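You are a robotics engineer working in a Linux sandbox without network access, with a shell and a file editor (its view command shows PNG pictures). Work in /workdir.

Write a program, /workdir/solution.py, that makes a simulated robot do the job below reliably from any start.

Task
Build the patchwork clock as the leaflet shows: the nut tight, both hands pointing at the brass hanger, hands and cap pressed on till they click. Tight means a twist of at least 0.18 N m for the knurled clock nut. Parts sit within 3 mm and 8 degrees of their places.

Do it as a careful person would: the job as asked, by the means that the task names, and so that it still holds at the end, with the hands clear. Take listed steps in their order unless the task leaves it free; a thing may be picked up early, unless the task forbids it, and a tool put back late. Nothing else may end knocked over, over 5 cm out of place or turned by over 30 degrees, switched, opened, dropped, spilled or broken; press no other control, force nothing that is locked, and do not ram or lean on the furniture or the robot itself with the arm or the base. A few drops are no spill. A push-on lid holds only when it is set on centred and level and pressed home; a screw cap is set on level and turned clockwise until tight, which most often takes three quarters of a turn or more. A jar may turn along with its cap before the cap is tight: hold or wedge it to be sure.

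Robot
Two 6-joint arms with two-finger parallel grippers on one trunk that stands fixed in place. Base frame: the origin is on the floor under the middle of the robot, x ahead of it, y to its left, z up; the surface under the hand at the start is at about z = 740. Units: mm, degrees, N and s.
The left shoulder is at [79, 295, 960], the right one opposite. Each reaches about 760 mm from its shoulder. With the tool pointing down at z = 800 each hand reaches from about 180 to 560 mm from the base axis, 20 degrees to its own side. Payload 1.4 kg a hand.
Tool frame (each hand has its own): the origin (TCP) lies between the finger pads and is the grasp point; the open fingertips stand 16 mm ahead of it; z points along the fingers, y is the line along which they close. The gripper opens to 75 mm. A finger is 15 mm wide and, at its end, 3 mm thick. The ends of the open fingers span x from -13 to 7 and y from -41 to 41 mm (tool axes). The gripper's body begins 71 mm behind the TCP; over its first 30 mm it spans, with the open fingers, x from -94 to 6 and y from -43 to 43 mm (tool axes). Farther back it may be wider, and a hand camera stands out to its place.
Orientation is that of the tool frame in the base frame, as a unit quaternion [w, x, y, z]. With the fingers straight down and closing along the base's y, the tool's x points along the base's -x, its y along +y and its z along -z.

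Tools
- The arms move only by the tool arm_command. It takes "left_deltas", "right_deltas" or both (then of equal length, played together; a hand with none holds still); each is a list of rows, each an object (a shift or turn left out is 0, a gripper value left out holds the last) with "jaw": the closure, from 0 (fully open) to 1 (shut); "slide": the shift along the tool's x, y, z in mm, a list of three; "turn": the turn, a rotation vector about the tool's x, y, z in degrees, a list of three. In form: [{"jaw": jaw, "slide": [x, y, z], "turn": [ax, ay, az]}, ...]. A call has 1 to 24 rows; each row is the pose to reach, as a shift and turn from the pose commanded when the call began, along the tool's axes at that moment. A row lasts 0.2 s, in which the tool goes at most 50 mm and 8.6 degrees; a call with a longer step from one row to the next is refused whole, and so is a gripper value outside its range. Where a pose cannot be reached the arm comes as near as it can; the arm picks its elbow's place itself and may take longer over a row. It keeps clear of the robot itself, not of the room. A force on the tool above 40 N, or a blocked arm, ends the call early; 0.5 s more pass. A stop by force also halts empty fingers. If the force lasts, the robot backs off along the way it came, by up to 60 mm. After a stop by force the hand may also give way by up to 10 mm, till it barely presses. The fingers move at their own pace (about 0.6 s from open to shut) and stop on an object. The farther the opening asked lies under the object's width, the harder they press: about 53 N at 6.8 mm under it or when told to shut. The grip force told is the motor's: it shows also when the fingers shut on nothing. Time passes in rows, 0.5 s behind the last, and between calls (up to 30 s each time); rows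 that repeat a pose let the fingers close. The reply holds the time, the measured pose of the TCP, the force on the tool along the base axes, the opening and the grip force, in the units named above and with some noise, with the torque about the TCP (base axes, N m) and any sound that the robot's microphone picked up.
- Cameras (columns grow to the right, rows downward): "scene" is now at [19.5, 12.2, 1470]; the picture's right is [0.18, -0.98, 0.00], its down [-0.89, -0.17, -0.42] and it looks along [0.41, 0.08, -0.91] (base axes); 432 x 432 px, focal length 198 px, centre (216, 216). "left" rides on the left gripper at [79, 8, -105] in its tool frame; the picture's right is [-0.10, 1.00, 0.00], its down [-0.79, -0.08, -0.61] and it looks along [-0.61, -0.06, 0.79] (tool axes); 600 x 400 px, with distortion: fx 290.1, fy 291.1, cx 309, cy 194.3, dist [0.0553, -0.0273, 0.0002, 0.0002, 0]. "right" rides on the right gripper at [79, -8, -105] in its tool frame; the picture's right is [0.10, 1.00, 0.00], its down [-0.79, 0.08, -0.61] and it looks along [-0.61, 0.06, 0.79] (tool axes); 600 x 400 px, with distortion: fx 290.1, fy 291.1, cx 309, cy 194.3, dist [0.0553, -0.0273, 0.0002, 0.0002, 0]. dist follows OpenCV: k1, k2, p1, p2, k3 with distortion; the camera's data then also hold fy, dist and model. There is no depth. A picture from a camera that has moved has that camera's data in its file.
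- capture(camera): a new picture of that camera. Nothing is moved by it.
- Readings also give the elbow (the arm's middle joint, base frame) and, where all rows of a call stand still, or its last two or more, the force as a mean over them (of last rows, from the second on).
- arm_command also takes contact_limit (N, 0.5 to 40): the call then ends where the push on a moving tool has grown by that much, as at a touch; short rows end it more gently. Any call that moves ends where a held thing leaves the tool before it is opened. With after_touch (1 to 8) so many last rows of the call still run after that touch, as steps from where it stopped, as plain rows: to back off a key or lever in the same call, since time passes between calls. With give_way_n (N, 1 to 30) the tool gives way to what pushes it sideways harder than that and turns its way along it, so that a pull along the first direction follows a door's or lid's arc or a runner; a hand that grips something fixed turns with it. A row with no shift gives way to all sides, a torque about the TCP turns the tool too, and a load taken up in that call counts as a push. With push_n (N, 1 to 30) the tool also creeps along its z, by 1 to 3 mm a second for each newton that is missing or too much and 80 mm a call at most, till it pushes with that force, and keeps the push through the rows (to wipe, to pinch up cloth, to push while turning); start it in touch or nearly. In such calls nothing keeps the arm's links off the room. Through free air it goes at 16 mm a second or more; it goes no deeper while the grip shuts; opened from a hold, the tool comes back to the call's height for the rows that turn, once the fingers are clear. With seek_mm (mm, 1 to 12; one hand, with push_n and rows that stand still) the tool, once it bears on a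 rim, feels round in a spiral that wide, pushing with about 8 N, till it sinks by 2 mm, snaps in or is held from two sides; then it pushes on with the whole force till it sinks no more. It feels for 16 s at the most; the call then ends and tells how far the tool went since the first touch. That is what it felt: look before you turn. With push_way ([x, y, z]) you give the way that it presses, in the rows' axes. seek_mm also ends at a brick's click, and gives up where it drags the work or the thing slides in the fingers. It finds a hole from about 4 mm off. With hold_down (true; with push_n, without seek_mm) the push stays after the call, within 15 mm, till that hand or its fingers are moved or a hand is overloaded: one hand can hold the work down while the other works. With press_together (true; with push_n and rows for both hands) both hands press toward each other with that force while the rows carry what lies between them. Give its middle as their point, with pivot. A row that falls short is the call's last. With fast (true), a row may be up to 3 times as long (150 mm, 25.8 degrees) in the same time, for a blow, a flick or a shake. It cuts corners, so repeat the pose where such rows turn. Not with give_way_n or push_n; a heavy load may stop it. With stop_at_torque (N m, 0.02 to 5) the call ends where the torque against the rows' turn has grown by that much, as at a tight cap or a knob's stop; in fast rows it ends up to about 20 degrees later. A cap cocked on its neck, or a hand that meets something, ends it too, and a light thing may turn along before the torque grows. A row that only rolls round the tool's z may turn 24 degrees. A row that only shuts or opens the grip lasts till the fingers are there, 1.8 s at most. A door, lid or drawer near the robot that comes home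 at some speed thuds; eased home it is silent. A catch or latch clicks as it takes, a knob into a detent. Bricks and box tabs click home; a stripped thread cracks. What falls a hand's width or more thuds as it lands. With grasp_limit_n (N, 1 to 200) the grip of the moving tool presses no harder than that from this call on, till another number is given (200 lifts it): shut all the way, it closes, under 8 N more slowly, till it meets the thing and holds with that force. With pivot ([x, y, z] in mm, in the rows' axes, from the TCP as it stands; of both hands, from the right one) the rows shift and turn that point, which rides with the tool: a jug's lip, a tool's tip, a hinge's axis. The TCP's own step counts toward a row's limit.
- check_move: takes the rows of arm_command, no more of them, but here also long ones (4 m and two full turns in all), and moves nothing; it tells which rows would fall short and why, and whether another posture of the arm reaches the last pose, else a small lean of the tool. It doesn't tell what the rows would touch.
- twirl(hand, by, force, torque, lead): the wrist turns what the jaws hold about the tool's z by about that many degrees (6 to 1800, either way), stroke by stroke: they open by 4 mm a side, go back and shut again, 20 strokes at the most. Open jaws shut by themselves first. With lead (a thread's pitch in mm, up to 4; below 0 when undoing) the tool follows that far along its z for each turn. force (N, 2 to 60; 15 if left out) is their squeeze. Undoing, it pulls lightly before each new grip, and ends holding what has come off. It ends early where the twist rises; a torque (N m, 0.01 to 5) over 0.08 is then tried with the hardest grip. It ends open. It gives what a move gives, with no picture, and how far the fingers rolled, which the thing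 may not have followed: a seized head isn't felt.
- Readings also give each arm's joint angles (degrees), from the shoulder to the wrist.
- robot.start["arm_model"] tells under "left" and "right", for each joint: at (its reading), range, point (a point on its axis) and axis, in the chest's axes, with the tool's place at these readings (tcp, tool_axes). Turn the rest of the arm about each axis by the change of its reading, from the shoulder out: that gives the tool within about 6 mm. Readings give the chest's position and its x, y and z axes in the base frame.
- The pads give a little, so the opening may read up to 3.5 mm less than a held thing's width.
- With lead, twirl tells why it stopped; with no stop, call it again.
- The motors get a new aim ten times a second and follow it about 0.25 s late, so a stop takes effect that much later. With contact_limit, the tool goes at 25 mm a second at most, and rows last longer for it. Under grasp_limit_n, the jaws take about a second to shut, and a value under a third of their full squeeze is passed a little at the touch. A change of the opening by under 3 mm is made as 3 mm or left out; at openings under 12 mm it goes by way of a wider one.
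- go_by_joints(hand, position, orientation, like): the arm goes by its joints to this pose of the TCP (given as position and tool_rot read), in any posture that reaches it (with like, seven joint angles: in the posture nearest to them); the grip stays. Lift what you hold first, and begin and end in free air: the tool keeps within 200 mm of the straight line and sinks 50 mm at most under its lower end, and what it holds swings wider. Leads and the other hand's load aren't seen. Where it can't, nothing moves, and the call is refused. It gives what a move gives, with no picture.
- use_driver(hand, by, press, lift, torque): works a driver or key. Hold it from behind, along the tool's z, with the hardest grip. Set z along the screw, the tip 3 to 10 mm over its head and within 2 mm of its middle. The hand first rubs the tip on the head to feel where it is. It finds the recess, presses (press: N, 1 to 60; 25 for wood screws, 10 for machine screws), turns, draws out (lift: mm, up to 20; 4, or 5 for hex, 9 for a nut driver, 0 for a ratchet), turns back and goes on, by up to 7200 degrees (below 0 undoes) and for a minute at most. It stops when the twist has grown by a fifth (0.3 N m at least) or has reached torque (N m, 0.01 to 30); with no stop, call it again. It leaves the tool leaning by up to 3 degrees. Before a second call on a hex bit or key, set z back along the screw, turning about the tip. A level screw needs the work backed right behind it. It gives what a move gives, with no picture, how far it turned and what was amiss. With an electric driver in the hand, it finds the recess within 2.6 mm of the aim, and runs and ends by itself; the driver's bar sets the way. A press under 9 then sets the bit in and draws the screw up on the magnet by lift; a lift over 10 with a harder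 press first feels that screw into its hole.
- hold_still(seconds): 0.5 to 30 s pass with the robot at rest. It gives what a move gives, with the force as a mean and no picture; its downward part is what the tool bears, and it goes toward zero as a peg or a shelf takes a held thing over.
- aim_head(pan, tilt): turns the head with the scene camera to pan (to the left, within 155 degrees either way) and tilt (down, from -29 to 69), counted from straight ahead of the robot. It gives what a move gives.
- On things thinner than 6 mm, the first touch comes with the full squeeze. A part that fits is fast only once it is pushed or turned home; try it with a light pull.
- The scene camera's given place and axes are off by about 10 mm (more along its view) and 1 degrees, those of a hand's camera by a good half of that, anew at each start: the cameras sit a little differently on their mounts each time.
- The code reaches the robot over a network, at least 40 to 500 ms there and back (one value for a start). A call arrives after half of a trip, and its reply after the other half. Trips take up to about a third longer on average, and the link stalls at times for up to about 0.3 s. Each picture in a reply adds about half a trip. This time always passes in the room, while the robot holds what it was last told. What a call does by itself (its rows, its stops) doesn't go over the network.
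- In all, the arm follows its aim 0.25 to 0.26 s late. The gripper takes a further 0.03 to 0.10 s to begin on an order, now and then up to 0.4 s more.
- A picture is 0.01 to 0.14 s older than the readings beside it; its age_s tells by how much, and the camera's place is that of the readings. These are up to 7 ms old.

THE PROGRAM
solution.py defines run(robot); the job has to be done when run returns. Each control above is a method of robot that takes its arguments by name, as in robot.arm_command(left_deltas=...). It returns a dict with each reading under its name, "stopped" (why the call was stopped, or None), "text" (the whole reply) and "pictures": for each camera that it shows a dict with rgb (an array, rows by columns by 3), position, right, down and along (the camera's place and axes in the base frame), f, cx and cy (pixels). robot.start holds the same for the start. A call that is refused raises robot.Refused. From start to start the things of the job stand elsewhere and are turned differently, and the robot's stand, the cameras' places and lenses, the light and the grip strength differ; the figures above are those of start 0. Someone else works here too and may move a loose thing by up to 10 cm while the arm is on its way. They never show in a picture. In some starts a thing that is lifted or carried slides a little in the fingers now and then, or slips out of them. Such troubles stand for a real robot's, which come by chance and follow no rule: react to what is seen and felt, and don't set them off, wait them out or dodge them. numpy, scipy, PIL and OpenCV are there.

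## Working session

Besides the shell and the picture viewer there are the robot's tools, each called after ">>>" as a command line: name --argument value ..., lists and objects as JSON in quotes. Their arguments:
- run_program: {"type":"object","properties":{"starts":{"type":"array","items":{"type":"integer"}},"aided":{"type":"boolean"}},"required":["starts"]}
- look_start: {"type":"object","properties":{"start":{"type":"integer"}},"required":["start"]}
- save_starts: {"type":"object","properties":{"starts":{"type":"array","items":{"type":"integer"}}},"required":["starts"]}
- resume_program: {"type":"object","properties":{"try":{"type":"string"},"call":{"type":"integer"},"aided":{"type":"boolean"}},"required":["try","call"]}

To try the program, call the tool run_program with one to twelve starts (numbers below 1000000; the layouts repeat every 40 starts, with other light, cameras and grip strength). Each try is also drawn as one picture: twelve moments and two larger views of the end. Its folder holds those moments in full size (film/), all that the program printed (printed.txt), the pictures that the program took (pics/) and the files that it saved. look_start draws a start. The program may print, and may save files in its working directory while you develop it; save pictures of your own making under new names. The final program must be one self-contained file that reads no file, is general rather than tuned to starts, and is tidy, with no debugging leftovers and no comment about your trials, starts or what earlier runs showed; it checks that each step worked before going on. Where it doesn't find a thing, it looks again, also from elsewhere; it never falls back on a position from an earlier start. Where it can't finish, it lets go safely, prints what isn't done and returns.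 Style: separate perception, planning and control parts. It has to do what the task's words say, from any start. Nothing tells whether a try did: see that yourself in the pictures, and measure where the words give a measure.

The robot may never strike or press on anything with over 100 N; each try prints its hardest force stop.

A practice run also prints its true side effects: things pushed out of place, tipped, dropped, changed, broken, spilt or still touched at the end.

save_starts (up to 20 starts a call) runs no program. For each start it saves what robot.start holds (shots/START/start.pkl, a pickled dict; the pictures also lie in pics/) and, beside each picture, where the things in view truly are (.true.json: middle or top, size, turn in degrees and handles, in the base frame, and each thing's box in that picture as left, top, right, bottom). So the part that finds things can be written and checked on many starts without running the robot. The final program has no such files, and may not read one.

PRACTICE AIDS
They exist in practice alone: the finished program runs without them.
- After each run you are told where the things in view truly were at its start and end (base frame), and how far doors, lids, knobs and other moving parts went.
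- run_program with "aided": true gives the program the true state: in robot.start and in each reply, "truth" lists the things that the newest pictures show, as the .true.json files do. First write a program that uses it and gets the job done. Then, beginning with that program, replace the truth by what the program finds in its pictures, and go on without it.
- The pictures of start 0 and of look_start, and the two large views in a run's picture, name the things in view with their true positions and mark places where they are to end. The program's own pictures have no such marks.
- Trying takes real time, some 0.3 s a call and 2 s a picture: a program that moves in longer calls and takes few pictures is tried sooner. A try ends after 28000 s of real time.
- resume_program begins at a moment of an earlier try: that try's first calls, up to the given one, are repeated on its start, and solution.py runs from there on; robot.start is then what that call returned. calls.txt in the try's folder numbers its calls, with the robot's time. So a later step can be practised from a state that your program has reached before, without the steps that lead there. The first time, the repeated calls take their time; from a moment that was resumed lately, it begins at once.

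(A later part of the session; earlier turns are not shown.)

```bash
cd /workdir; cat src/d_planning.py
```

```text
# ======================================================================== planning

HOVER = 42.0            # height from which a part or a seat is looked at before going down to it
SIGHT_LINE = np.array([-0.33, 0.0, 0.944])      # in tool axes, from the camera past the fingers
NUT_GRIP_HEIGHT = 23.5  # of the fingertips over the plate while they turn the nut
PRESS_REACH = 390.0     # out to here an arm is stiff enough to press hard and to work on the shaft
RELAY_COST = 14.0       # what setting a part down and gripping it anew is worth, in the units of a stance's cost


class Part:
    """A loose part and where it was last seen."""

    def __init__(self, kind, pose):
        self.kind, self.pose = kind, pose

    @property
    def on_table(self):
        return self.pose.p[2] < TABLE_HEIGHT + 6 and self.pose.tilt < 4


class Heights:
    """A map of how high things stand, each grown sideways by a margin."""

    CELL = 2.0

    def __init__(self, solids, margin):
        self.grid = np.full((500, 900), TABLE_HEIGHT, np.float32)
        for solid in sorted(solids, key=lambda s: s[:, 2].max()):
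            outline, top = cv2.convexHull(self.cells(solid)[:, ::-1].astype(np.int32)), float(solid[:, 2].max())
            cv2.fillConvexPoly(self.grid, outline, top)
            cv2.polylines(self.grid, [outline], True, top, max(int(2 * margin / self.CELL), 1))

    def cells(self, points):
        return np.clip(np.round(points[:, :2] / self.CELL).astype(int) + [0, 450], 0, [499, 899])

    def clearance(self, points):
        return float((points[:, 2] - self.grid[tuple(self.cells(points).T)]).min())


class Scene:
    """What is known of the table: the plate, the parts built onto it, and the loose parts."""

    def __init__(self):
        self.plate = None
        self.built = []
        self.fast = set()                               # the kinds that are screwed tight or have clicked home
        self.skews = {}                                 # by how many degrees each hand is seen to miss the hanger
        self.loose = []
        self.blocked = []                               # stances that the robot's body is in the way of
        self.setbacks = []                              # stances in which something went wrong
        self.spread = np.zeros((0, 2), np.float32)     # points on the table, around which it is known to go on
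        self.reserved = []                              # places that the plate is to be slid to

    @property
    def level_plate(self):
        return level_pose([*self.plate.p[:2], FACE_HEIGHT], self.plate.yaw)

    @property
    def safe_x(self):
        """How far out the tool may cross the table without nearing the leaflet behind the plate."""
        return 440.0 if self.plate is None else self.plate.p[0] + 60

    def plate_solids(self, bare=False):
        if self.plate is None:
            return []
        on_it = [] if bare else RIBS + [solid for kind, seat in self.built for solid in kind.at(seat)]
        return [self.level_plate(solid) for solid in [PLATE_DISC, HANGER, *SHAFT, *on_it]]

    def solids(self, without=None, bare=False):
        return self.plate_solids(bare) + [s for p in self.loose if p is not without for s in p.kind.at(p.pose)]

    def screens(self, plate, kind, pose, eye):
        """The solids on a plate that may hide from an eye some of the outline of a part in this pose."""
        level = plate.inverse()(pose.p)[2]
        if not kind.is_petal:
            solids = [cylinder(radius, level + kind.height, top, 12) for radius, top in SHAFT_STEPS
                      if top > level + kind.height]
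            solids += [solid for other, seat in self.built for solid in other.at(seat)
                       if other is not kind and (seat.p[2] > level + 3 or other.colour == kind.colour)]
        else:
            solids = SHAFT + [solid for other, seat in self.built for solid in other.at(seat) if not other.is_petal
                              or level < 13 and flat_distance(plate(seat.p), eye) < flat_distance(pose.p, eye) - 4]
        return [plate(solid) for solid in solids]

    def missing(self, kind):
        """How many parts of a kind are unaccounted for."""
        return kind.count - sum(part.kind is kind for part in self.loose) - sum(k is kind for k, _ in self.built)

    def free_seats(self, kind):
        return [seat for seat in SEATS[kind] if all(seat is not taken for _, taken in self.built)]

    def unfinished(self):
        """The kinds that are not yet in place and, where they should be, fast and pointing the right way."""
        return [kind for kind in KINDS if self.free_seats(kind) or (kind in FASTENERS and kind not in self.fast)
                or abs(self.skews.get(kind, 0)) > 4.5]

    def doubtful(self):
        """The built parts that could still come off or be set right: the petals, or else the last on the shaft."""
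        on_shaft = [(kind, seat) for kind, seat in self.built if not kind.is_petal]
        return on_shaft[-1:] or list(self.built)

    def alike(self, kind):
        """The solids of the known things that have this kind's colour."""
        placed = [(k, self.level_plate @ seat) for k, seat in self.built] + [(p.kind, p.pose) for p in self.loose]
        fixed = [self.level_plate(solid) for solid in (HANGER, *SHAFT)]
        return fixed + [solid for k, pose in placed if k.colour == kind.colour for solid in k.at(pose)]

    def free_spots(self, part):
        """Places between the things seen on the table that leave room around this part."""
        hull = cv2.convexHull(self.spread)
        spots = []
        for x in np.arange(250.0, self.safe_x + 60, 20):
            for y in np.arange(-420.0, 480, 20):
                room = min([flat_distance((x, y), other.pose.p) - other.kind.radius
                            for other in self.loose if other is not part]
                           + [flat_distance((x, y), place) - PLATE_RADIUS - 20 for place in (self.plate.p, *self.reserved)]
                           + [flat_distance((x, y), self.plate(HANGER.mean(0))) - 20]) - part.kind.radius
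                if room > 12 and cv2.pointPolygonTest(hull, (x, y), True) > (part.kind.radius - 30):
                    spots.append((np.array([x, y, TABLE_HEIGHT]), room))
        return spots


def body_clearance(kin, q):
    """Roughly how far the hand is from being held off by the robot's platform or by the foot of its own arm."""
    centres = kin.forward(q - kin.offsets)(HAND_SPHERES[:, :3])
    beyond = abs(centres - KEEP_OUT_MIDDLE) - KEEP_OUT_HALF_SIZE
    platform = np.linalg.norm(np.maximum(beyond, 0), axis=1) + np.minimum(beyond.max(1), 0)
    foot = np.hypot(np.linalg.norm((centres - kin.base)[:, :2], axis=1), np.maximum(centres[:, 2] - 975, 0))
    return float(min((platform - HAND_SPHERES[:, 3]).min(), (foot - HAND_SPHERES[:, 4]).min()))


class Grip:
    """The tool's pose in a part's frame; the tool leans about the closing line, which lies in the part's plane.

    line: the middle, the bearing and the length of that line; tips: their height over the part's underside;
    exact: whether the grip serves to fit the part; short: by how much the middles of the pads stop short of the line.
    """

    def __init__(self, line, lean, tips=0.0, exact=True, short=0.0):
        middle, across, self.span = line
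        self.lean, self.tips, self.exact = lean, tips, exact
        self.opening = min(self.span + 14, FULL_OPENING)
        leaning = rot_y(-lean) @ TOOL_DOWN
        self.tool = level_pose([*middle, 0], across - 90) @ Pose(self.offset(leaning), leaning).shifted([-short, 0, 0])

    def offset(self, leaning):
        pad = PAD_OUTLINE @ leaning.T
        lowest, chord = pad[:, 2].argmin(), 5.0 if self.span > 30 else 3.5
        ends = [np.interp(pad[lowest, 2] + chord, side[:, 2], side[:, 0]) for side in (pad[lowest::-1], pad[lowest:])]
        return [-np.mean(ends), 0, self.tips - pad[lowest, 2]]


class Pinch(Grip):
    """A grip from any side, with the ends of the pads at a height in the part, for a part that lies anyhow."""

    def offset(self, leaning):
        return UP * self.tips - leaning @ [-0.5, 0, 11.5]


def closing_lines(kind):
    """The lines along which the fingers can close on a part: those that serve to fit it, and the others."""
    if kind.is_round:
        return [((0, 0), 90, 2 * kind.radius)], []
    if kind.is_hand:
        return ([((0, 0), way + skew, 18.0) for way in (90, -90) for skew in (0, -20, 20)],
                [((0, 0), way + skew, 18.0) for way in (0, 180) for skew in (-45, -22, 0, 22, 45)])
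    crosswise = [((-3.2, 5.6), 24, 57.5), ((14.9, 1.0), 75, 36.3)]
    return ([((0, 0), way, 58.9) for way in (0, 180)],
            [((x, y * side), way + across * side, span)
             for (x, y), across, span in crosswise for side in (1, -1) for way in (0, 180)])


def grips_of(kind):
    """To be fitted, a petal is held by its top half, so that the inner finger stays clear of its neighbours."""
    best, others = closing_lines(kind)
    grips = [Grip(line, lean, 2.0, False) for line in others for lean in (-25, -15, 0, 25, 35, 40, 45)]
    for line, lean in itertools.product(best, range(-25, 46, 5)):
        if kind.is_petal:
            grips.append(Grip(line, lean, *((5.3, True) if 15 <= lean <= 35 else (2.0, False))))
        else:
            grips.append(Grip(line, lean))
    return grips


def far_grips_of(kind):
    """Rough grips for the very end of an arm's reach; the part turns to fit the pads as they close."""
    narrow_end = [((-17, 0), way, 20.0) for way in (90, -90)] if kind.is_petal else []
    return [Grip((middle, across + skew, span), 47, 2.0 * kind.is_petal, False, short)
            for middle, across, span in sum(closing_lines(kind), narrow_end) for skew in (0, -8, 8, -16, 16)
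            for short in (0, 4)]


GRIPS = {kind: grips_of(kind) for kind in KINDS}
FAR_GRIPS = {kind: far_grips_of(kind) for kind in KINDS}
PINCHES = {kind: [Pinch(line, lean, kind.height / 2, False) for line in sum(closing_lines(kind), [])
                  for lean in range(-180, 180, 10)] for kind in KINDS}


class Stance:
    """An arm with a grip on a part in a given pose. Its cost is infinite where the arm can't do that."""

    def __init__(self, scene, arm, kind, pose, grip):
        self.arm, self.pose, self.grip = arm, pose, grip
        self.tool = pose @ grip.tool
        self.cost = np.inf
        lean, slope = -np.degrees(np.arcsin(np.clip(self.tool.R[2, :2], -1, 1)))
        if self.tool.R[2, 2] > -0.6 or abs(slope) > 40 or pose.p[1] * arm.kin.sign > 140:
            return
        self.q = arm.kin.inverse(self.tool)
        if arm.kin.margin(self.q) < 5:
            return
        above = arm.kin.inverse(self.tool.raised(15))
        if arm.kin.margin(above) < 4:
            return
        self.cramp = max(20 - min(body_clearance(arm.kin, q) for q in (self.q, above)), 0)
        if self.cramp > 28 or any(arm is other.arm and np.linalg.norm(self.tool.step_to(other.tool)) < 2
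                                  for other in scene.blocked):
            return
        body = self.tool(BODY_CLOUD)
        overhang = max(body[:, 0].max() - max(scene.safe_x + 90, pose.p[0] + 45), 0)
        overhang += max(abs(body[:, 1]).max() - max(520, abs(pose.p[1]) + 45), 0)
        eye, nearest = self.hover(arm.mount.p), pose.p - [min(kind.radius, 30), 0, 0]
        screened = max(PLATFORM_FRONT + 15 - np.interp(PLATFORM_HEIGHTS, [nearest[2], eye[2]], [nearest[0], eye[0]]).min(), 0)
        setbacks = sum(arm is other.arm and np.linalg.norm(self.tool.step_to(other.tool)) < 14 for other in scene.setbacks)
        stretch = max(flat_distance(pose.p, arm.kin.base) - PRESS_REACH, 0) * (pose.p[2] > FACE_HEIGHT + 8)
        self.cost = (0.2 * abs(lean - (20 if kind.is_petal else 5)) + 0.3 * abs(slope) + 0.01 * abs(self.q[5])
                     + 0.4 * max(14 - arm.kin.margin(self.q), 0) + 0.5 * max(-36 - self.q[2], 0) + 0.1 * stretch
                     + 0.6 * screened + 0.5 * overhang + 0.03 * self.cramp ** 2 + 5 * setbacks
                     + 3 * (not grip.exact) + 2 * (kind.is_hand and grip.tool.R[0, 0] < 0))

    @property
    def hover(self):
        return self.tool.shifted([min(self.cramp, 25), 0, HOVER])

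    def is_clear(self, heights, opening):
        fingers = np.vstack(finger_points(FINGER_CLOUD, opening))
        return heights.clearance(self.tool(fingers)) > -2 and heights.clearance(self.tool(BODY_CLOUD)) > 6


def turns_of(kind, pose, step=15):
    """The poses that are as good as this one."""
    return [pose @ level_pose([0, 0, 0], yaw) for yaw in range(0, 360, step)] if kind.is_round else [pose]


def stances(scene, arms, kind, poses, grips, heights, opening=None):
    found = [Stance(scene, arm, kind, pose, grip) for arm in arms for pose in poses for grip in grips]
    return sorted((s for s in found if s.cost < np.inf and s.is_clear(heights, opening or s.grip.opening)),
                  key=lambda s: s.cost)


def pick_stances(scene, arms, part):
    choices = [GRIPS, FAR_GRIPS] if part.on_table else [PINCHES]
    for (bare, margin), grips in itertools.product([(False, 3), (False, 0), (True, 0)], choices):
        heights = Heights(scene.solids(without=part, bare=bare), margin)
        found = stances(scene, arms, part.kind, turns_of(part.kind, part.pose), grips[part.kind], heights)
        if found:
            return found
    return []


def seat_stances(scene, arms, kind, seat):
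    """Ways to hold a part at its seat. A petal that is out of level reach is canted, its near end first."""
    heights = Heights(scene.solids(bare=True), 1)
    grips = [grip for grip in GRIPS[kind] if grip.exact]
    pose = scene.level_plate @ seat
    for cant in (0, 3, 6, 9) if kind.is_petal else (0,):
        poses = [pose @ Pose([0, 0, 29 * np.sin(np.radians(cant))], rot_y(-cant))] if cant else turns_of(kind, pose)
        found = stances(scene, arms, kind, poses, grips, heights, grips[0].span + 3)
        if found:
            return found
    return []


class Plan:
    """One carry: a part goes from a stance to its seat or, with no seat, to a better place on the table."""

    def __init__(self, part, start, end, seat, cost):
        self.part, self.start, self.end, self.seat, self.cost = part, start, end, seat, cost


def best_pair(starts, ends):
    cheapest = {}
    for end in ends:
        cheapest.setdefault((end.arm, end.grip), end)
    pairs = [(start, cheapest[start.arm, start.grip]) for start in starts if (start.arm, start.grip) in cheapest]
    return min(pairs, key=lambda pair: pair[0].cost + 2 * pair[1].cost, default=None)


def plan_relay(scene, part, starts, ends):
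    """Where to set a part down so that one of the best grips for its seat can take it up."""
    def distinct(options, limit):
        chosen = {}
        for option in options:
            chosen.setdefault((option.arm, option.grip), option)
        return list(chosen.values())[:limit]

    kind, heights = part.kind, Heights(scene.solids(without=part), 8)
    ends = distinct([end for end in ends if end.cost < ends[0].cost + 3], 3)
    starts = distinct([start for start in starts if start.arm is ends[0].arm], 2) + distinct(starts, 3)

    def awkwardness(spot, room):
        return (sum(abs(flat_distance(spot, s.arm.kin.base) - 350) for s in (starts[-1], ends[0]))
                + 0.3 * flat_distance(spot, part.pose.p) - 3 * min(room, 45))

    best = None
    for count, (spot, _) in enumerate(sorted(scene.free_spots(part), key=lambda s: awkwardness(*s))[:150]):
        if best and count > 10:
            break
        poses = [level_pose(spot, yaw) for yaw in range(0, 360, 20)]
        for group in [poses] if kind.is_round else [[pose] for pose in poses]:
            downs, ups = ([(Stance(scene, s.arm, kind, pose, s.grip), s) for s in side for pose in group]
                          for side in (starts, ends))
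            downs, ups = ([(here.cost + there.cost, here, there) for here, there in side
                           if here.cost < np.inf and here.is_clear(heights, here.grip.opening)]
                          for side in (downs, ups))
            if downs and ups:
                (down_cost, down, start), (up_cost, _, _) = (min(side, key=lambda o: o[0]) for side in (downs, ups))
                if best is None or down_cost + 2 * up_cost < best.cost:
                    best = Plan(part, start, down, None, down_cost + 2 * up_cost)
    return best


def plan_righting(scene, part, starts):
    """Where to set down a part that lies anyhow, turned as near to upright as the hand can lean."""
    kind, heights = part.kind, Heights(scene.solids(without=part), 8)
    options = [(start.cost + 0.25 * abs(lean) + 0.4 * tilt + 0.6 * max(tilt - 35, 0), index, lean)
               for index, start in enumerate(starts) for lean in range(-35, 41, 5)
               for tilt in [abs(wrap(start.grip.lean - lean))]]
    spots = scene.free_spots(part)
    for cost, index, lean in sorted(options)[:40]:
        start = starts[index]
        arm, grip = start.arm, start.grip
        turned = Pose(R=rot_y(-lean) @ TOOL_DOWN @ grip.tool.R.T)
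        pads = (turned @ grip.tool)(np.vstack(finger_points(PAD_OUTLINE, grip.span)))
        turned = turned.raised(-np.vstack([pads, *kind.at(turned)])[:, 2].min())
        spots.sort(key=lambda s: abs(flat_distance(s[0], arm.kin.base) - 330) + 0.3 * flat_distance(s[0], part.pose.p)
                   - 3 * min(s[1], 45))
        poses = [level_pose(spot, yaw) @ turned for spot, _ in spots[:12] for yaw in range(0, 360, 30)]
        downs = stances(scene, [arm], kind, poses, [grip], heights)
        if downs:
            return Plan(part, start, downs[0], None, cost)
    return None


def plan_carry(scene, arms, parts, seats):
    """The next carry for these alike parts and their free seats; None if there is no way."""
    starts = {part: pick_stances(scene, arms, part) for part in parts}
    for part in parts:
        plan = None if part.on_table else plan_righting(scene, part, starts[part])
        if plan:
            return plan
    parts = [part for part in parts if part.on_table]
    if not parts:
        return None
    ends = {seat: seat_stances(scene, arms, parts[0].kind, seat) for seat in seats}
    options = []
    for part in filter(starts.get, parts):
        for seat in filter(ends.get, seats):
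            relay_cost = starts[part][0].cost + 2 * ends[seat][0].cost + RELAY_COST
            options.append((relay_cost - 2 * ends[seat][0].cost, part, seat, None))
            pair = best_pair(starts[part], ends[seat])
            if pair:
                options.append((pair[0].cost + 2 * (pair[1].cost - ends[seat][0].cost), part, seat, pair))

    def with_the_rest(option):
        rest = [other[0] for other in options if other[1] is not option[1] and other[2] is not option[2]]
        return 1.01 * option[0] + min(rest, default=0)

    for cost, part, seat, pair in sorted(options, key=with_the_rest):
        plan = Plan(part, *pair, seat, cost) if pair else plan_relay(scene, part, starts[part], ends[seat])
        if plan:
            return plan
    return None


def plan_shift(scene, arms):
    """A better place for a plate that is hard to reach or crowds a part, and the parts to clear away first."""
    now = scene.level_plate
    parts = [(part, np.vstack(part.kind.at(part.pose))[:, :2]) for part in scene.loose if part.on_table]
    hanger = now.R[:2, 0] * 108

    def crowded(place, gap):
        return [part for part, points in parts
                if np.linalg.norm(points - place, axis=1).min() < PLATE_RADIUS + gap
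                or np.linalg.norm(points - place - hanger, axis=1).min() < 12 + gap]

    stuck = crowded(now.p[:2], 2)

    def cost(place, gap=12):
        stretch = min(flat_distance(place, arm.kin.base) for arm in arms) - PRESS_REACH
        return (max(place[0] - 470, 320 - place[0], abs(place[1]) - 250, 0 if scene.unfinished()[0].is_petal else stretch, 0)
                + 0.15 * flat_distance(place, now.p) + sum(60 if part in stuck else 25 for part in crowded(place, gap)))

    if cost(now.p[:2], 2) < 22:
        return None, []
    best = min((now.p[:2] + [x, y] for x in range(-120, 81, 5) for y in range(-120, 121, 10) if np.hypot(x, y) >= 20),
               key=cost)
    if cost(best) > cost(now.p[:2], 2) - 15:
        return None, []
    return np.r_[best, FACE_HEIGHT], [part for part in crowded(best, 12) if part not in stuck]


def plan_slide(scene, arms, place):
    """The stance from which the plate can be slid to a place, held by its shaft or by the medallion on it."""
    span, tips = (2 * SHAFT_STEPS[-1][0], 18.0) if scene.free_seats(MEDALLION) else (2 * MEDALLION.radius, 15.0)
    heights, options = Heights([solid for kind, seat in scene.built if kind.is_hand
                                for solid in kind.at(scene.level_plate @ seat)], 2), []
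    for arm, lean, pose in itertools.product(arms, range(-20, 41, 10), turns_of(NUT, scene.level_plate, 30)):
        grip = Grip(((0, 0), 90, span), lean, tips)
        pair = [Stance(scene, arm, NUT, at, grip) for at in (pose, Pose(place, pose.R))]
        if pair[0].is_clear(heights, grip.opening):
            options.append((pair[0].cost + pair[1].cost, pair[0]))
    cost, start = min(options, key=lambda option: option[0])
    return start if cost < np.inf else None


def plan_press(scene, arms, kind):
    """The stance in which both fingertips stand on top of a part on the shaft, on either side of the shaft."""
    span = 2.0 if kind is CAP else 2 * kind.hole + 3
    grips = [Grip(((0, 0), 90, span), lean, kind.height) for lean in (-5, 0, 5, 10)]
    found = stances(scene, arms, kind, turns_of(NUT, scene.level_plate @ SEATS[kind][0]), grips,
                    Heights([s for part in scene.loose for s in part.kind.at(part.pose)], 3), span)
    return min(found, key=lambda stance: stance.cost + abs(stance.grip.lean), default=None)


def plan_strokes(scene, arms):
    """The stance from which the nut can be turned clockwise the farthest, and by how many degrees."""
    heights, best = Heights(scene.solids(bare=True), 1), (-np.inf, None, 0)
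    seat = scene.level_plate.raised(NUT_GRIP_HEIGHT)
    for arm, grip in itertools.product(arms, GRIPS[NUT]):
        ring = [Stance(scene, arm, NUT, seat @ level_pose([0, 0, 0], -yaw), grip) for yaw in range(0, 360, 10)]
        good = [s.cost < 25 and s.cramp < 8 and arm.kin.margin(s.q) > 9 and s.is_clear(heights, 40) for s in ring]
        for first in np.flatnonzero(good):
            run = [ring[first]]
            while len(run) < 19 and good[(first + len(run)) % 36]:
                if abs(ring[(first + len(run)) % 36].q - run[-1].q).max() > 25:
                    break
                run.append(ring[(first + len(run)) % 36])
            worth = 10 * len(run) - 2 * abs(grip.lean) - 2 * np.mean([stance.cost for stance in run])
            if worth > best[0] and len(run) > 3:
                best = (worth, run[0], 10 * (len(run) - 1))
    return best[1:]


class Search:
    """Where a seat's mouth may truly lie around the place at which it is seen, given the strokes that missed it.

    clearance: by how much the mouth is wider than what goes into it, a side; span: how far out the strokes end.
    """

    def __init__(self, clearance, span):
        steps = np.linspace(-3, 3, 41)
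        self.spots = np.array([[x, y] for x in steps for y in steps])
        self.clearance, self.span = clearance, span
        self.odds = 1 / (1 + np.square(self.spots).sum(1) / 1.5) ** 3
        self.pull = 1.2                                 # the friction (N) that a stroke has to overcome
        self.start = self.end = None

    def passed(self, start, end):
        """How surely a stroke finds the mouth, for each place where it may lie."""
        stroke = (end - start)[:2]
        along = np.clip((self.spots - start[:2]) @ stroke / (stroke @ stroke + 1e-6), 0, 1)
        return ramp(self.clearance - np.linalg.norm(start[:2] + np.outer(along, stroke) - self.spots, axis=1), 0, 0.8)

    def next_stroke(self, here, handy):
        """The best shift from where the last stroke has ended; strokes along the handy way go the truest."""
        def promise(end):
            stroke = (end - here)[:2]
            return (self.odds @ self.passed(here, end)) * (1 + abs(stroke @ handy[:2]) / (np.linalg.norm(stroke) + 1))

        if self.start is not None and max(self.start[2], here[2]) < 1.5:
            self.odds *= 1 - 0.75 * self.passed(self.start, here)
            shortfall = (self.end - here)[:2] @ (self.end - self.start)[:2] / flat_distance(self.end, self.start)
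            self.pull = np.clip(self.pull + 0.15 * shortfall, 0.4, 2.6)
        self.start, self.end = here, max((self.span * rot_z(angle)[:, 0] for angle in range(0, 360, 8)), key=promise)
        if here[2] > 1.5 and flat_distance(here, (0, 0)) > 1:
            self.end = np.zeros(3)
        return (self.end - here)[:2]


def view_poses(scene, arm, target, distance, lowest):
    """Tool poses, with their joints, from which a point shows in the free upper part of the picture."""
    found = []
    for lean in range(-20, 51, 10):
        for roll in range(-90, 91, 30):
            for aside in (-20, 0, 20):
                R = rot_z(bearing(target - arm.kin.base)) @ rot_x(aside) @ rot_y(-lean) @ rot_z(roll) @ TOOL_DOWN
                tool = Pose(target - distance * R @ SIGHT_LINE - R @ arm.mount.p, R)
                q = arm.kin.inverse(tool)
                if (arm.kin.margin(q) > 8 and tool.p[2] > lowest and body_clearance(arm.kin, q) > 25
                        and 190 < tool.p[0] < scene.safe_x and -90 < -arm.kin.sign * tool.p[1] < 470):
                    slant = np.degrees(np.arccos(-(R @ SIGHT_LINE)[2]))
                    found.append((slant + 0.25 * abs(roll) + 0.3 * abs(aside), tool, q))
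    return [(tool, q) for _, tool, q in sorted(found, key=lambda f: f[0])]


def varied(poses, count, trait):
    """Of (tool, joints) pairs, the first and those that differ the most from it and from each other in a trait."""
    chosen = poses[:1]
    while len(chosen) < min(count, len(poses)):
        chosen.append(max(poses, key=lambda pose: min(np.linalg.norm(trait(*pose) - trait(*c)) for c in chosen)))
    return [tool for tool, _ in sorted(chosen, key=lambda pose: pose[1][5])]


def air_path(scene, arm, goal, load):
    """Joint waypoints to a tool pose that keep the gripper, and the points of its load, over everything."""
    kin, start = arm.kin, arm.tool
    corners = [start, goal]
    if flat_distance(start.p, goal.p) > 110:
        corners[1:1] = [pose.shifted([np.clip(x, 300, scene.safe_x) - x, 0, 0])
                        for pose, x in ((pose, pose(FINGERTIP)[0]) for pose in (start, goal))]
    joints = [arm.q] + [kin.nearest(pose, FINGERTIP) for pose in corners[1:]]
    poses = []
    for a, b, qa, qb in zip(corners, corners[1:], joints, joints[1:]):
        steps = int(max(np.linalg.norm(a.p - b.p) / 20, abs(qb - qa).max() / 6)) + 1
        for share in np.linspace(0, 1, steps + 1)[bool(poses):]:
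            pose = kin.forward(qa + (qb - qa) * share)
            poses.append(pose.shifted(a(FINGERTIP) + (b(FINGERTIP) - a(FINGERTIP)) * share - pose(FINGERTIP)))
    heights = Heights(scene.solids(), 22)
    cloud = np.vstack([gripper_cloud(arm.opening), *load])
    need = np.array([max(14 - heights.clearance(pose(cloud)), 0) for pose in poses])
    apart = abs(np.subtract.outer(np.arange(len(poses)), np.arange(len(poses))))
    lift = np.maximum(need - 12 * np.maximum(apart - 2, 0), 0).max(1)
    poses = ([poses[0].raised(h) for h in np.arange(8, lift[0], 8)] + [p.raised(h) for p, h in zip(poses, lift)]
             + [poses[-1].raised(h) for h in np.arange(0, lift[-1], 8)[::-1]])
    return [kin.nearest(pose, FINGERTIP) for pose in poses]
```

```bash
cd /workdir; cat src/e_control.py; cat hooks.py
```

```text
# ======================================================================== control


class Trouble(Exception):
    """A step did not go as planned."""


class Stopped(Trouble):
    """The robot ended a move early."""


class Moved(Trouble):
    """A loose part is not where it was seen."""


class Arm:
    """One arm, driven joint by joint so that friction and springiness can be made up for."""

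    FRICTION = np.array([0.4, 0.33, 0.33, 0.65, 0.7, 0.62])     # degrees by which an unloaded joint trails its command
    LINK_MASSES = np.array([1.0, 1.0, 1.2])                     # kg: upper arm, forearm and hand
    STIFFNESS = np.array([80.0, 80, 80, 10, 10, 10])            # N m per radian
    LEAST_STEP = np.array([0.55, 0.7, 0.8, 0.65, 0.6, 0.6])     # the least by which each is sure to break loose
    PLAY = 0.12                                                 # degrees lost between a motor and its link
    BASE, SHOULDER, PITCH = TRIMMERS = [0, 1, 3]                # the joints that make the fine moves

    def __init__(self, robot, side):
        self.robot, self.side, self.kin = robot, side, Kinematics(side)
        self.note(robot.start)
        picture = robot.start["pictures"][side]
        axes = nearest_rotation(np.column_stack([picture["right"], picture["down"], picture["along"]]))
        self.mount = self.kin.forward(self.reading).inverse() @ Pose(picture["position"], axes)
        self.white = table_colour(picture["rgb"])
        self.command = self.reading.copy()
        self.in_step = False                                    # whether self.command is known to be the robot's
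        self.way = np.zeros(6)                                  # the way each joint was last driven
        self.bias = np.zeros(6)                                 # command less reading where a joint is slack
        self.lag = np.zeros(6)                                  # how much more than its friction it trails in a move
        self.step_lag = np.full(6, -0.05)                       # and in a short step
        self.sounds = ""

    def note(self, reply):
        """Takes the readings of a reply; the joint angles are refined by the finer reading of the tool's pose."""
        side, kin = self.side, self.kin
        q = kin.joints_from_reading(reply[side + "_joint angles"])
        error = kin.forward(q).step_to(Pose(reply[side + "_position"], from_quaternion(reply[side + "_tool_rot"])))
        weight = np.repeat([10.0, 20.0], 3)
        rows = np.vstack([kin.jacobian(q) * weight[:, None], 25 * np.eye(6)])
        self.reading = q + np.linalg.lstsq(rows, np.r_[error * weight, np.zeros(6)], rcond=None)[0]
        self.opening = float(np.clip(reply[side + "_grip_width"], 0, FULL_OPENING))
        self.force = np.array(reply.get(side + "_mean force", reply[side + "_wrist_force"]))
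        self.torque = np.array(reply[side + "_ft_torque"])

    @property
    def q(self):
        return self.reading + self.kin.offsets

    @property
    def tool(self):
        return self.kin.forward(self.q)

    @property
    def slack(self):
        """The command under which no joint pushes either way."""
        return self.reading + self.bias

    @property
    def twist_felt(self):
        """The clockwise twist (N m) beyond the last joint's friction: the lesser of two ways to reckon it."""
        spring = np.radians(self.command - self.slack)[5] * self.STIFFNESS[5]
        return min(spring, self.torque[2]) - np.radians(self.FRICTION[5]) * self.STIFFNESS[5]

    @property
    def heard_click(self):
        return "snap" in self.sounds or "click" in self.sounds

    def friction(self, q=None):
        """Degrees by which each joint trails its command; the shoulder and the elbow the more, the more they bear."""
        tool, points, axes = self.kin.chain(self.q if q is None else q)
        middles = (points[[1, 2, 4]] + [points[2], points[3], tool.p]) / 2
        moments = [self.LINK_MASSES[j - 1:] @ np.cross(axes[j], middles[j - 1:] - points[j])[:, 2] for j in (1, 2)]
        return self.FRICTION + np.r_[0, 0.0012 * np.abs(moments), 0, 0, 0]

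    def look(self):
        picture = self.robot.capture(camera=self.side)["pictures"][self.side]
        return View(picture, self.reading, self.tool, self.mount, self.opening, self.white)

    @staticmethod
    def row(change):
        return {"slide": change.p.tolist(), "turn": to_rotvec(change.R).tolist()}

    def send(self, commands, jaw=None, **options):
        """Plays joint commands as rows of tool poses."""
        kin, rows, last = self.kin, [], self.command
        for command in np.clip(commands, kin.low - [0, 0, 6, 1, 1, 1], kin.high + 1):
            step = kin.forward(last).step_to(kin.forward(command))
            count = int(max(np.linalg.norm(step[:3]) / 42, np.linalg.norm(step[3:]) / 7.5,
                            (abs(command - last) / [8, 8, 8, 6, 6, 8]).max())) + 1
            rows += list(np.linspace(last, command, count + 1)[1:])
            last = command
        for first in range(0, len(rows), 24):
            origin = kin.forward(self.command).inverse()
            deltas = [self.row(origin @ kin.forward(row)) for row in rows[first:first + 24]]
            if jaw is not None:
                deltas[0]["jaw"] = float(jaw)
            try:
                reply = self.robot.arm_command(**{self.side + "_deltas": deltas}, **options)
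            except self.robot.Refused as refusal:
                raise Trouble(f"a move of the {self.side} arm was refused: {refusal}")
            self.note(reply)
            self.sounds += reply["text"]
            self.command = rows[first:first + 24][-1]
            if reply["stopped"]:
                self.command, self.way, self.in_step = self.slack, np.zeros(6), False
                raise Stopped(f"the {self.side} arm stopped: {reply['stopped']}")

    def can_reach(self, tools, opening):
        """Asks the robot whether its body leaves the way clear to these poses, coming from farther out."""
        origin = self.kin.forward(self.command).inverse()
        way = [Pose([340, tools[0].p[1], 900], tools[0].R), *tools]
        rows = [self.row(origin @ self.kin.forward(self.kin.inverse(tool) - self.kin.offsets)) for tool in way]
        rows[0]["jaw"] = 1 - opening / FULL_OPENING
        return "robot's body" not in self.robot.check_move(**{self.side + "_deltas": rows})["text"]

    def get_in_step(self):
        """Gives the arm an absolute command for where it stands, so that its command is known again."""
        command = np.clip(self.slack, self.kin.low + 1, self.kin.high - 1)
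        pose = self.kin.forward(command)
        try:
            self.note(self.robot.go_by_joints(hand=self.side, position=pose.p.tolist(), orientation=to_quaternion(pose.R),
                                              like=self.kin.reading_from_joints(command)))
        except self.robot.Refused:
            command = self.command
        self.command, self.way, self.in_step = command, np.zeros(6), True

    def lead(self, path):
        """Commands, a row for each joint waypoint, that lead each joint by its friction and the wrist by a row."""
        at, commands = self.reading, []
        first = command = np.clip(self.command, self.slack - self.friction(), self.slack + self.friction())
        for q in path:
            goal = q - self.kin.offsets
            moves = abs(goal - at) > 0.08
            self.way = np.where(moves, np.sign(goal - at), self.way)
            at = np.where(moves, goal, at)
            command = np.where(moves, goal + self.bias + self.way * (self.friction(q) + self.lag), command)
            commands.append(command)
        commands = np.array([first] + commands)
        commands[:-1, 3:] = commands[1:, 3:]
        return list(commands)

    def learn(self, lag, error, gain):
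        """Shares the error of each driven joint out between its bias and its lag."""
        self.bias[:] = np.clip(self.bias + gain / 2 * error, -0.5, 0.5)
        lag[:] = np.clip(lag + gain / 2 * self.way * error, -0.35, 0.35)

    def follow(self, path, rest=3, jaw=None, learning=True):
        before, commands = self.reading, self.lead(path)
        self.send(commands + commands[-1:] * rest, jaw)
        if rest >= 3 and learning:
            error = np.clip(self.command - self.slack - self.way * (self.friction() + self.lag), -0.4, 0.4)
            self.learn(self.lag, error * ((self.reading - before) * self.way > 0.5), 0.3)

    def line(self, goal, step=5.0, free=True):
        """Takes the tool straight to a pose, by so many millimetres a row; free: whether it is sure to touch nothing."""
        start = self.tool
        change = start.step_to(goal)
        turns = self.kin.nearest(goal, FINGERTIP) - self.q
        count = int(max(np.linalg.norm(change[:3]), 4 * abs(turns[:5]).max(), abs(turns[5])) / step) + 1
        self.follow([self.kin.nearest(start.nudged(change * share), FINGERTIP)
                     for share in np.linspace(0, 1, count + 1)[1:]], learning=free)

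    def relax(self):
        self.send([self.slack] * 2)
        self.way = np.zeros(6)

    def rise(self, height, rest=3):
        """Lets go of any push and goes straight up, gently at first."""
        start = self.tool
        heights = [h for h in (1, 2.5, 5, 8) if h < height] + list(np.arange(12, height, 7)) + [height]
        path = [self.kin.nearest(start.raised(h), FINGERTIP) for h in heights]
        self.relax()
        self.follow(path, rest)

    def step(self, turns, ways):
        """Turns joints a little, each arriving the given way, if need be after backing off. The rest stay slack."""
        slack, goal, friction = self.slack, self.reading + turns, self.friction()
        run_up = np.maximum(self.LEAST_STEP - turns * ways, 0)
        backs = (run_up > 0) & (ways != 0)
        backs[self.SHOULDER] &= ways[self.SHOULDER] > 0
        away = slack - backs * ways * (np.maximum(run_up, self.LEAST_STEP) + friction + self.lag)
        there = slack + turns + ways * (friction + self.step_lag)
        self.send([away] * (2 if backs.any() else 1) + [there] * 4 + [slack + turns])
        self.way = ways
        self.learn(self.step_lag, np.clip(goal - self.reading, -0.3, 0.3) * abs(ways), 0.4)

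    def trims(self, point, place):
        """The turns of the trimming joints that take a point on the tool to a place, and the shift by each degree."""
        here, turns = self.tool(point), np.zeros(6)
        rates = self.kin.jacobian(self.q, here)[:3]
        turns[self.TRIMMERS] = np.linalg.solve(rates[:, self.TRIMMERS], place - here)
        return turns, rates

    def misses(self, point, place):
        """For each joint, its share in how far a point on the tool would miss a place if the shoulder lowered it."""
        turns, rates = self.trims(point, place)
        lowering = rates[:, self.SHOULDER] / rates[2, self.SHOULDER]
        return abs(turns) * np.linalg.norm(rates - np.outer(lowering, rates[2]), axis=0)

    def poise(self, point, place, gaps, tolerance, retreat=UP):
        """Hovers so that the shoulder alone will land a point of the tool on a place.

        gaps: the least and the greatest height over it; retreat: the way in which there is room to back off.
        """
        learnt = self.bias.copy(), self.step_lag.copy()
        for leeway in [0] * 6 + [0.3, 0.3, 0.6, 1, 1.5]:
            turns, rates = self.trims(point, place)
            drop = -rates[2, self.SHOULDER]
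            gap, ways = turns[self.SHOULDER] * drop, np.zeros(6)
            if gaps[0] - leeway <= gap <= gaps[1] + leeway:
                ways = np.where(np.asarray(retreat) @ rates > 0, -1.0, 1.0)
                ways *= self.misses(point, place) > tolerance + leeway
                if not ways.any():
                    return
            else:
                turns[self.SHOULDER] -= np.mean(gaps) / drop
                ways[self.SHOULDER] = np.sign(turns[self.SHOULDER])
            self.step(turns * abs(ways), ways)
        self.bias, self.step_lag = learnt
        raise Trouble(f"something is in the way of the {self.side} hand")

    def sink(self, point, height):
        """Lowers a point on the tool to a height, or against what stops it, by the shoulder alone."""
        here, start = self.tool(point), self.slack
        self.way = np.eye(6)[self.SHOULDER]
        start += self.way * (self.friction() + self.lag)
        goal = start + self.way * (height - here[2]) / self.kin.jacobian(self.q, here)[2, self.SHOULDER]
        self.send(list(np.linspace(start, goal, int(abs(height - here[2]) / 3) + 2)) + [goal] * 2)

    def wind_up(self, point, force, torque=(0, 0, 0), q=None):
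        """By how much each joint's command must lead for a point on the tool to push (N) and twist (N m) so hard."""
        q = self.q if q is None else q
        J = self.kin.jacobian(q, self.kin.forward(q)(point))
        return np.degrees((np.degrees(J[:3].T @ force) / 1000 + J[3:].T @ torque) / self.STIFFNESS)

    def ease_to(self, goal, rows=3):
        self.send(list(np.linspace(self.command, goal, rows + 1)[1:]) + [goal] * 2)

    def drag(self, point, shift, pull):
        """Slides a point of the tool over what it rests on, pressing lightly, against a friction of so many N."""
        turns, _ = self.trims(point, self.tool(point) + shift)
        self.way = np.sign(turns)
        self.way[self.SHOULDER] = -1 if turns[self.SHOULDER] < -0.15 else 1
        turns[[self.BASE, self.PITCH]] += self.PLAY * self.way[[self.BASE, self.PITCH]]
        spring = self.wind_up(point, pull * shift / np.linalg.norm(shift) - 2.0 * UP)
        self.ease_to(self.slack + turns + spring + self.way * (self.friction() + self.lag))

    def press(self, point, force, torque=(0, 0, 0), rows=3):
        spring = self.wind_up(point, force, torque)
        self.way = np.sign(spring) * (abs(spring) > 0.3)
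        self.ease_to(self.slack + spring + np.clip(spring, -0.5, 0.5) * [0, 1, 1, 0, 0, 0], rows)

    def let_up(self, point):
        """Takes a hard push off gradually."""
        self.press(point, -3 * UP, rows=6)

    def twist(self, point, angle, push=0.0, shift=np.zeros(3), **options):
        """Turns the tool about the upright through a point on it, while that point pushes down or shifts."""
        start, axis = self.tool, Pose(self.tool(point))
        path = [self.kin.nearest(axis @ level_pose(shift * min(4 * share, 1), angle * share) @ axis.inverse() @ start, point)
                for share in np.linspace(0, 1, int(abs(angle) / 7) + 2)[1:]]
        commands = [command + self.wind_up(point, -push * UP, q=q) for command, q in zip(self.lead(path), [self.q] + path)]
        self.send(commands + commands[-1:] * 2, **options)

    def open(self, opening):
        self.send([self.command] * 2, 1 - min(opening, FULL_OPENING) / FULL_OPENING)

    def squeeze(self, force):
        self.send([self.command] * 4, 1, grasp_limit_n=force)
def hooks():
    def rel(b): return b.scene.plate.inverse() @ b.hold.where
    def on_seat(b):
        r = rel(b)
        if b.hold.kind.is_petal: r = min(PETAL_SEATS, key=lambda s: np.linalg.norm(s.p - r.p)).inverse() @ r
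        return pz(r)
    def true_rel(b):
        T = getattr(SPY, 'truth', None) or []
        P = [t for t in T if 'plate' in t['name']]
        if not P: return ''
        y = P[0]['yaw'] + 90; P = level_pose([*(np.array(P[0]['centre'][:2]) - 15 * rot_z(y)[:2, 0]), 764], y)
        t = min(T, key=lambda t: np.linalg.norm(np.array(t['centre']) - b.hold.where.p) + 99 * (b.hold.kind.name.split()[0] not in t['name']))
        r = P.inverse() @ level_pose(np.array(t['centre']) - UP * t['size'][2] / 2, t['yaw'] + 90)
        if b.hold.kind.is_hand: r = r @ Pose([-(b.hold.kind.radius - 9) / 2, 0, 0])
        if b.hold.kind.is_petal: r = min(PETAL_SEATS, key=lambda s: np.linalg.norm(s.p - r.p)).inverse() @ r
        return f'TRUE {r.p.round(1)} {r.yaw:.0f} tilt {t["tilt"]}'
    wrap_('Builder', 'take_stock', None, lambda r, c, b: (log('offsets', [a.kin.offsets for a in b.arms], 'plate', b.scene.plate.p, b.scene.plate.yaw), [log(' part', p.kind.name, p.pose.p, round(p.pose.yaw)) for p in b.scene.loose]))
    wrap_(None, 'plan_carry', lambda *a, **k: (checkpoint(B, 'plan ' + (a[2][0].kind.name if a[2] else '-')), time.process_time())[1],
          lambda r, c, *a, **k: log('PLAN', r and (r.part.kind.name, r.start.arm.side, 'lean', r.start.grip.lean, 'exact', r.start.grip.exact, 'cramp %.0f' % r.start.cramp, 'from', r.part.pose.p, 'to', r.end.pose.p, 'seat' if r.seat else 'RELAY', 'q', r.start.q.round(), r.end.q.round()), '%.1fs' % (time.process_time() - c)))
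    wrap_('Builder', 'sight_part', lambda b, arm, part: part.pose, lambda r, c, b, arm, part: log(' sight', c.step_to(r)))
    wrap_('Hold', 'measure', None, lambda r, c, h, v, *a, **k: log('  hold', pz(h.tool_for(Pose()).inverse().inverse() @ h.grip.tool.inverse()), 'ag %.2f' % h.agreement, 'w', h.arm.opening))
    wrap_('Builder', 'sight_plate', lambda b, *a, **k: b.scene.plate, lambda r, c, b, *a, **k: log('  plate', c.step_to(b.scene.plate)))
    wrap_('Builder', 'observe', None, lambda r, c, b, *a, **k: log(' on seat', on_seat(b), true_rel(b)))
    wrap_('Arm', 'can_reach', None, lambda r, c, *a, **k: log('  can_reach', r))
    wrap_('Arm', 'step', lambda a, t, w: a.reading.copy(), lambda r, c, a, t, w: log('   step', *[f'J{j+1}{"+" if w[j] > 0 else "-"} want {t[j]:.2f} got {a.reading[j] - c[j]:.2f} (bias {a.bias[j]:.2f} lag {a.step_lag[j]:.2f})' for j in np.flatnonzero(w)], 'others %.2f' % abs((a.reading - c)[w == 0]).max()))
    wrap_('Arm', 'poise', lambda *a: SPY.n, lambda r, c, a, p, place, *x: log('  poised in', SPY.n - c, a.misses(p, place)[[0, 3]], 'gap %.1f' % (a.tool(p)[2] - place[2])))
    wrap_('Search', 'next_stroke', None, lambda r, c, s, o, h, *a: log(' STROKE from', o, 'to', s.end[:2], 'handy', h[:2]))
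    wrap_('Arm', 'drag', lambda a, *x: a.reading.copy(), lambda r, c, a, p, sh, f: log('   drag pull %.1f' % f, 'moved', a.reading - c))
    wrap_('Arm', 'line', None, lambda r, c, a, goal, *x, **k: log('   line miss', goal.step_to(a.tool), 'F', a.force))
    wrap_('Arm', 'sink', None, lambda r, c, a, p, h, *x, **k: log('  sink left %.2f' % (a.tool(p)[2] - h), B.hold and on_seat(B)))
    wrap_('Arm', 'squeeze', None, lambda r, c, a, f: log(' squeeze', a.opening))
    wrap_('Builder', 'travel', None, lambda r, c, b, a, goal, *x, **k: log('  travel miss', a.side, goal.step_to(a.tool)))
    for n in ('pick', 'set_down', 'fit_petal', 'find_rib', 'pass_step', 'release', 'fit_on_shaft', 'free_hands', 'search', 'inspect', 'review_plate', 'sweep', 'slide_plate', 'set_hand', 'tighten', 'press_on'):
        wrap_('Builder', n, lambda b, *a, n=n, **k: (log(n.upper()), n.startswith('fit') and checkpoint(b, n)), None)
    wrap_(None, 'find_strays', None, lambda r, c, v, k, *a: log(' STRAYS', k.name, [(p.p, round(p.tilt), round(p.yaw)) for p in r]))
    wrap_('Builder', 'carry')
    wrap_('Builder', 'lower', None, lambda r, c, b, **k: log('LOWERED', on_seat(b), true_rel(b)))
    wrap_('Hold', 'correct_height', None, lambda r, c, h, e: log('  corrected %.2f' % e))
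    wrap_('Arm', 'press', None, lambda r, c, a, p, f, *x, **k: log('PRESS', f[2], 'F', a.force, 'at', B.scene.plate.inverse()(a.tool(p)), 'lead %.0f' % (a.kin.forward(a.command).p - a.kin.forward(a.reading).p)[2], 'w', a.opening))
    wrap_('Builder', 'tighten', lambda b: checkpoint(b, 'tighten'))
    wrap_('Builder', 'press_on', lambda b, k: checkpoint(b, 'press_on ' + k.name))
    wrap_('Builder', 'snug_up', None, lambda r, c, b, a, m: log('SNUG', r, '%.2f' % a.twist_felt))
    wrap_('Builder', 'calibrate', None, lambda r, c, b, v: log('CALIBRATE', r))
    wrap_('Arm', 'twist', None, lambda r, c, a, p, ang, push=0, **k: push and log('TWIST', ang, push, 'J6 defl %.2f' % (a.command - a.slack)[5], 'T', a.torque, 'F', a.force, 'w', a.opening, 'at', B.scene.plate.inverse()(a.tool(p))))
    wrap_('Builder', 'grip_on_shaft', None, lambda r, c, b, st, f: log('GRIP', b.scene.plate.inverse()(st.arm.tool(r)), 'yaw %.1f' % b.scene.plate.yaw, tr('plate', 'd clock nut')))
    wrap_('Builder', 'shows_seated', None, lambda r, c, b, s, kind, *a, **k: log(' SEATED', kind.name, r, len(s), b.scene.skews.get(kind, '')))
    wrap_(None, 'fit_part', None, lambda r, c, v, kind, start, *a, **k: log('    fit', kind.name, fz(r), (start.inverse() @ r.pose).p, to_rotvec(start.R.T @ r.pose.R)))
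    wrap_(None, 'fit_plate', None, lambda r, c, *a, **k: log('    fit plate', fz(r)) if B.scene.loose or B.scene.built else None)
HOOKS.append(hooks)
_run = run
def run(robot):
    global SPY, B, STATE
    _, STATE_N, STATE = min(STATES, key=lambda s: abs(s[0] - robot.start.get('clock', 0))) if STATES and robot.start.get('clock', 1) > 0.5 else (0, 0, None)
    SPY = Spy(robot, STATE_N); install(); t = time.process_time()
    try:
        if STATE:
            B = load_state(zlib.decompress(base64.b64decode(STATE)), SPY)
            log('RESUMED', robot.start.get('clock'))
        else:
            B = Builder(SPY)
        main(B)
    except Exception:
        log(traceback.format_exc()); print(traceback.format_exc()[-200:])
    try: checkpoint(B, 'end')
    except Exception as e: print('no checkpoint', e)
    print('calls', SPY.n, 'clock', SPY.clock, 'cpu %.0f' % (time.process_time() - t))
def tr(*names): return [(t['centre'], t['yaw'], t['tilt']) for n in names for t in getattr(SPY, 'truth', []) if n in t['name']]
```

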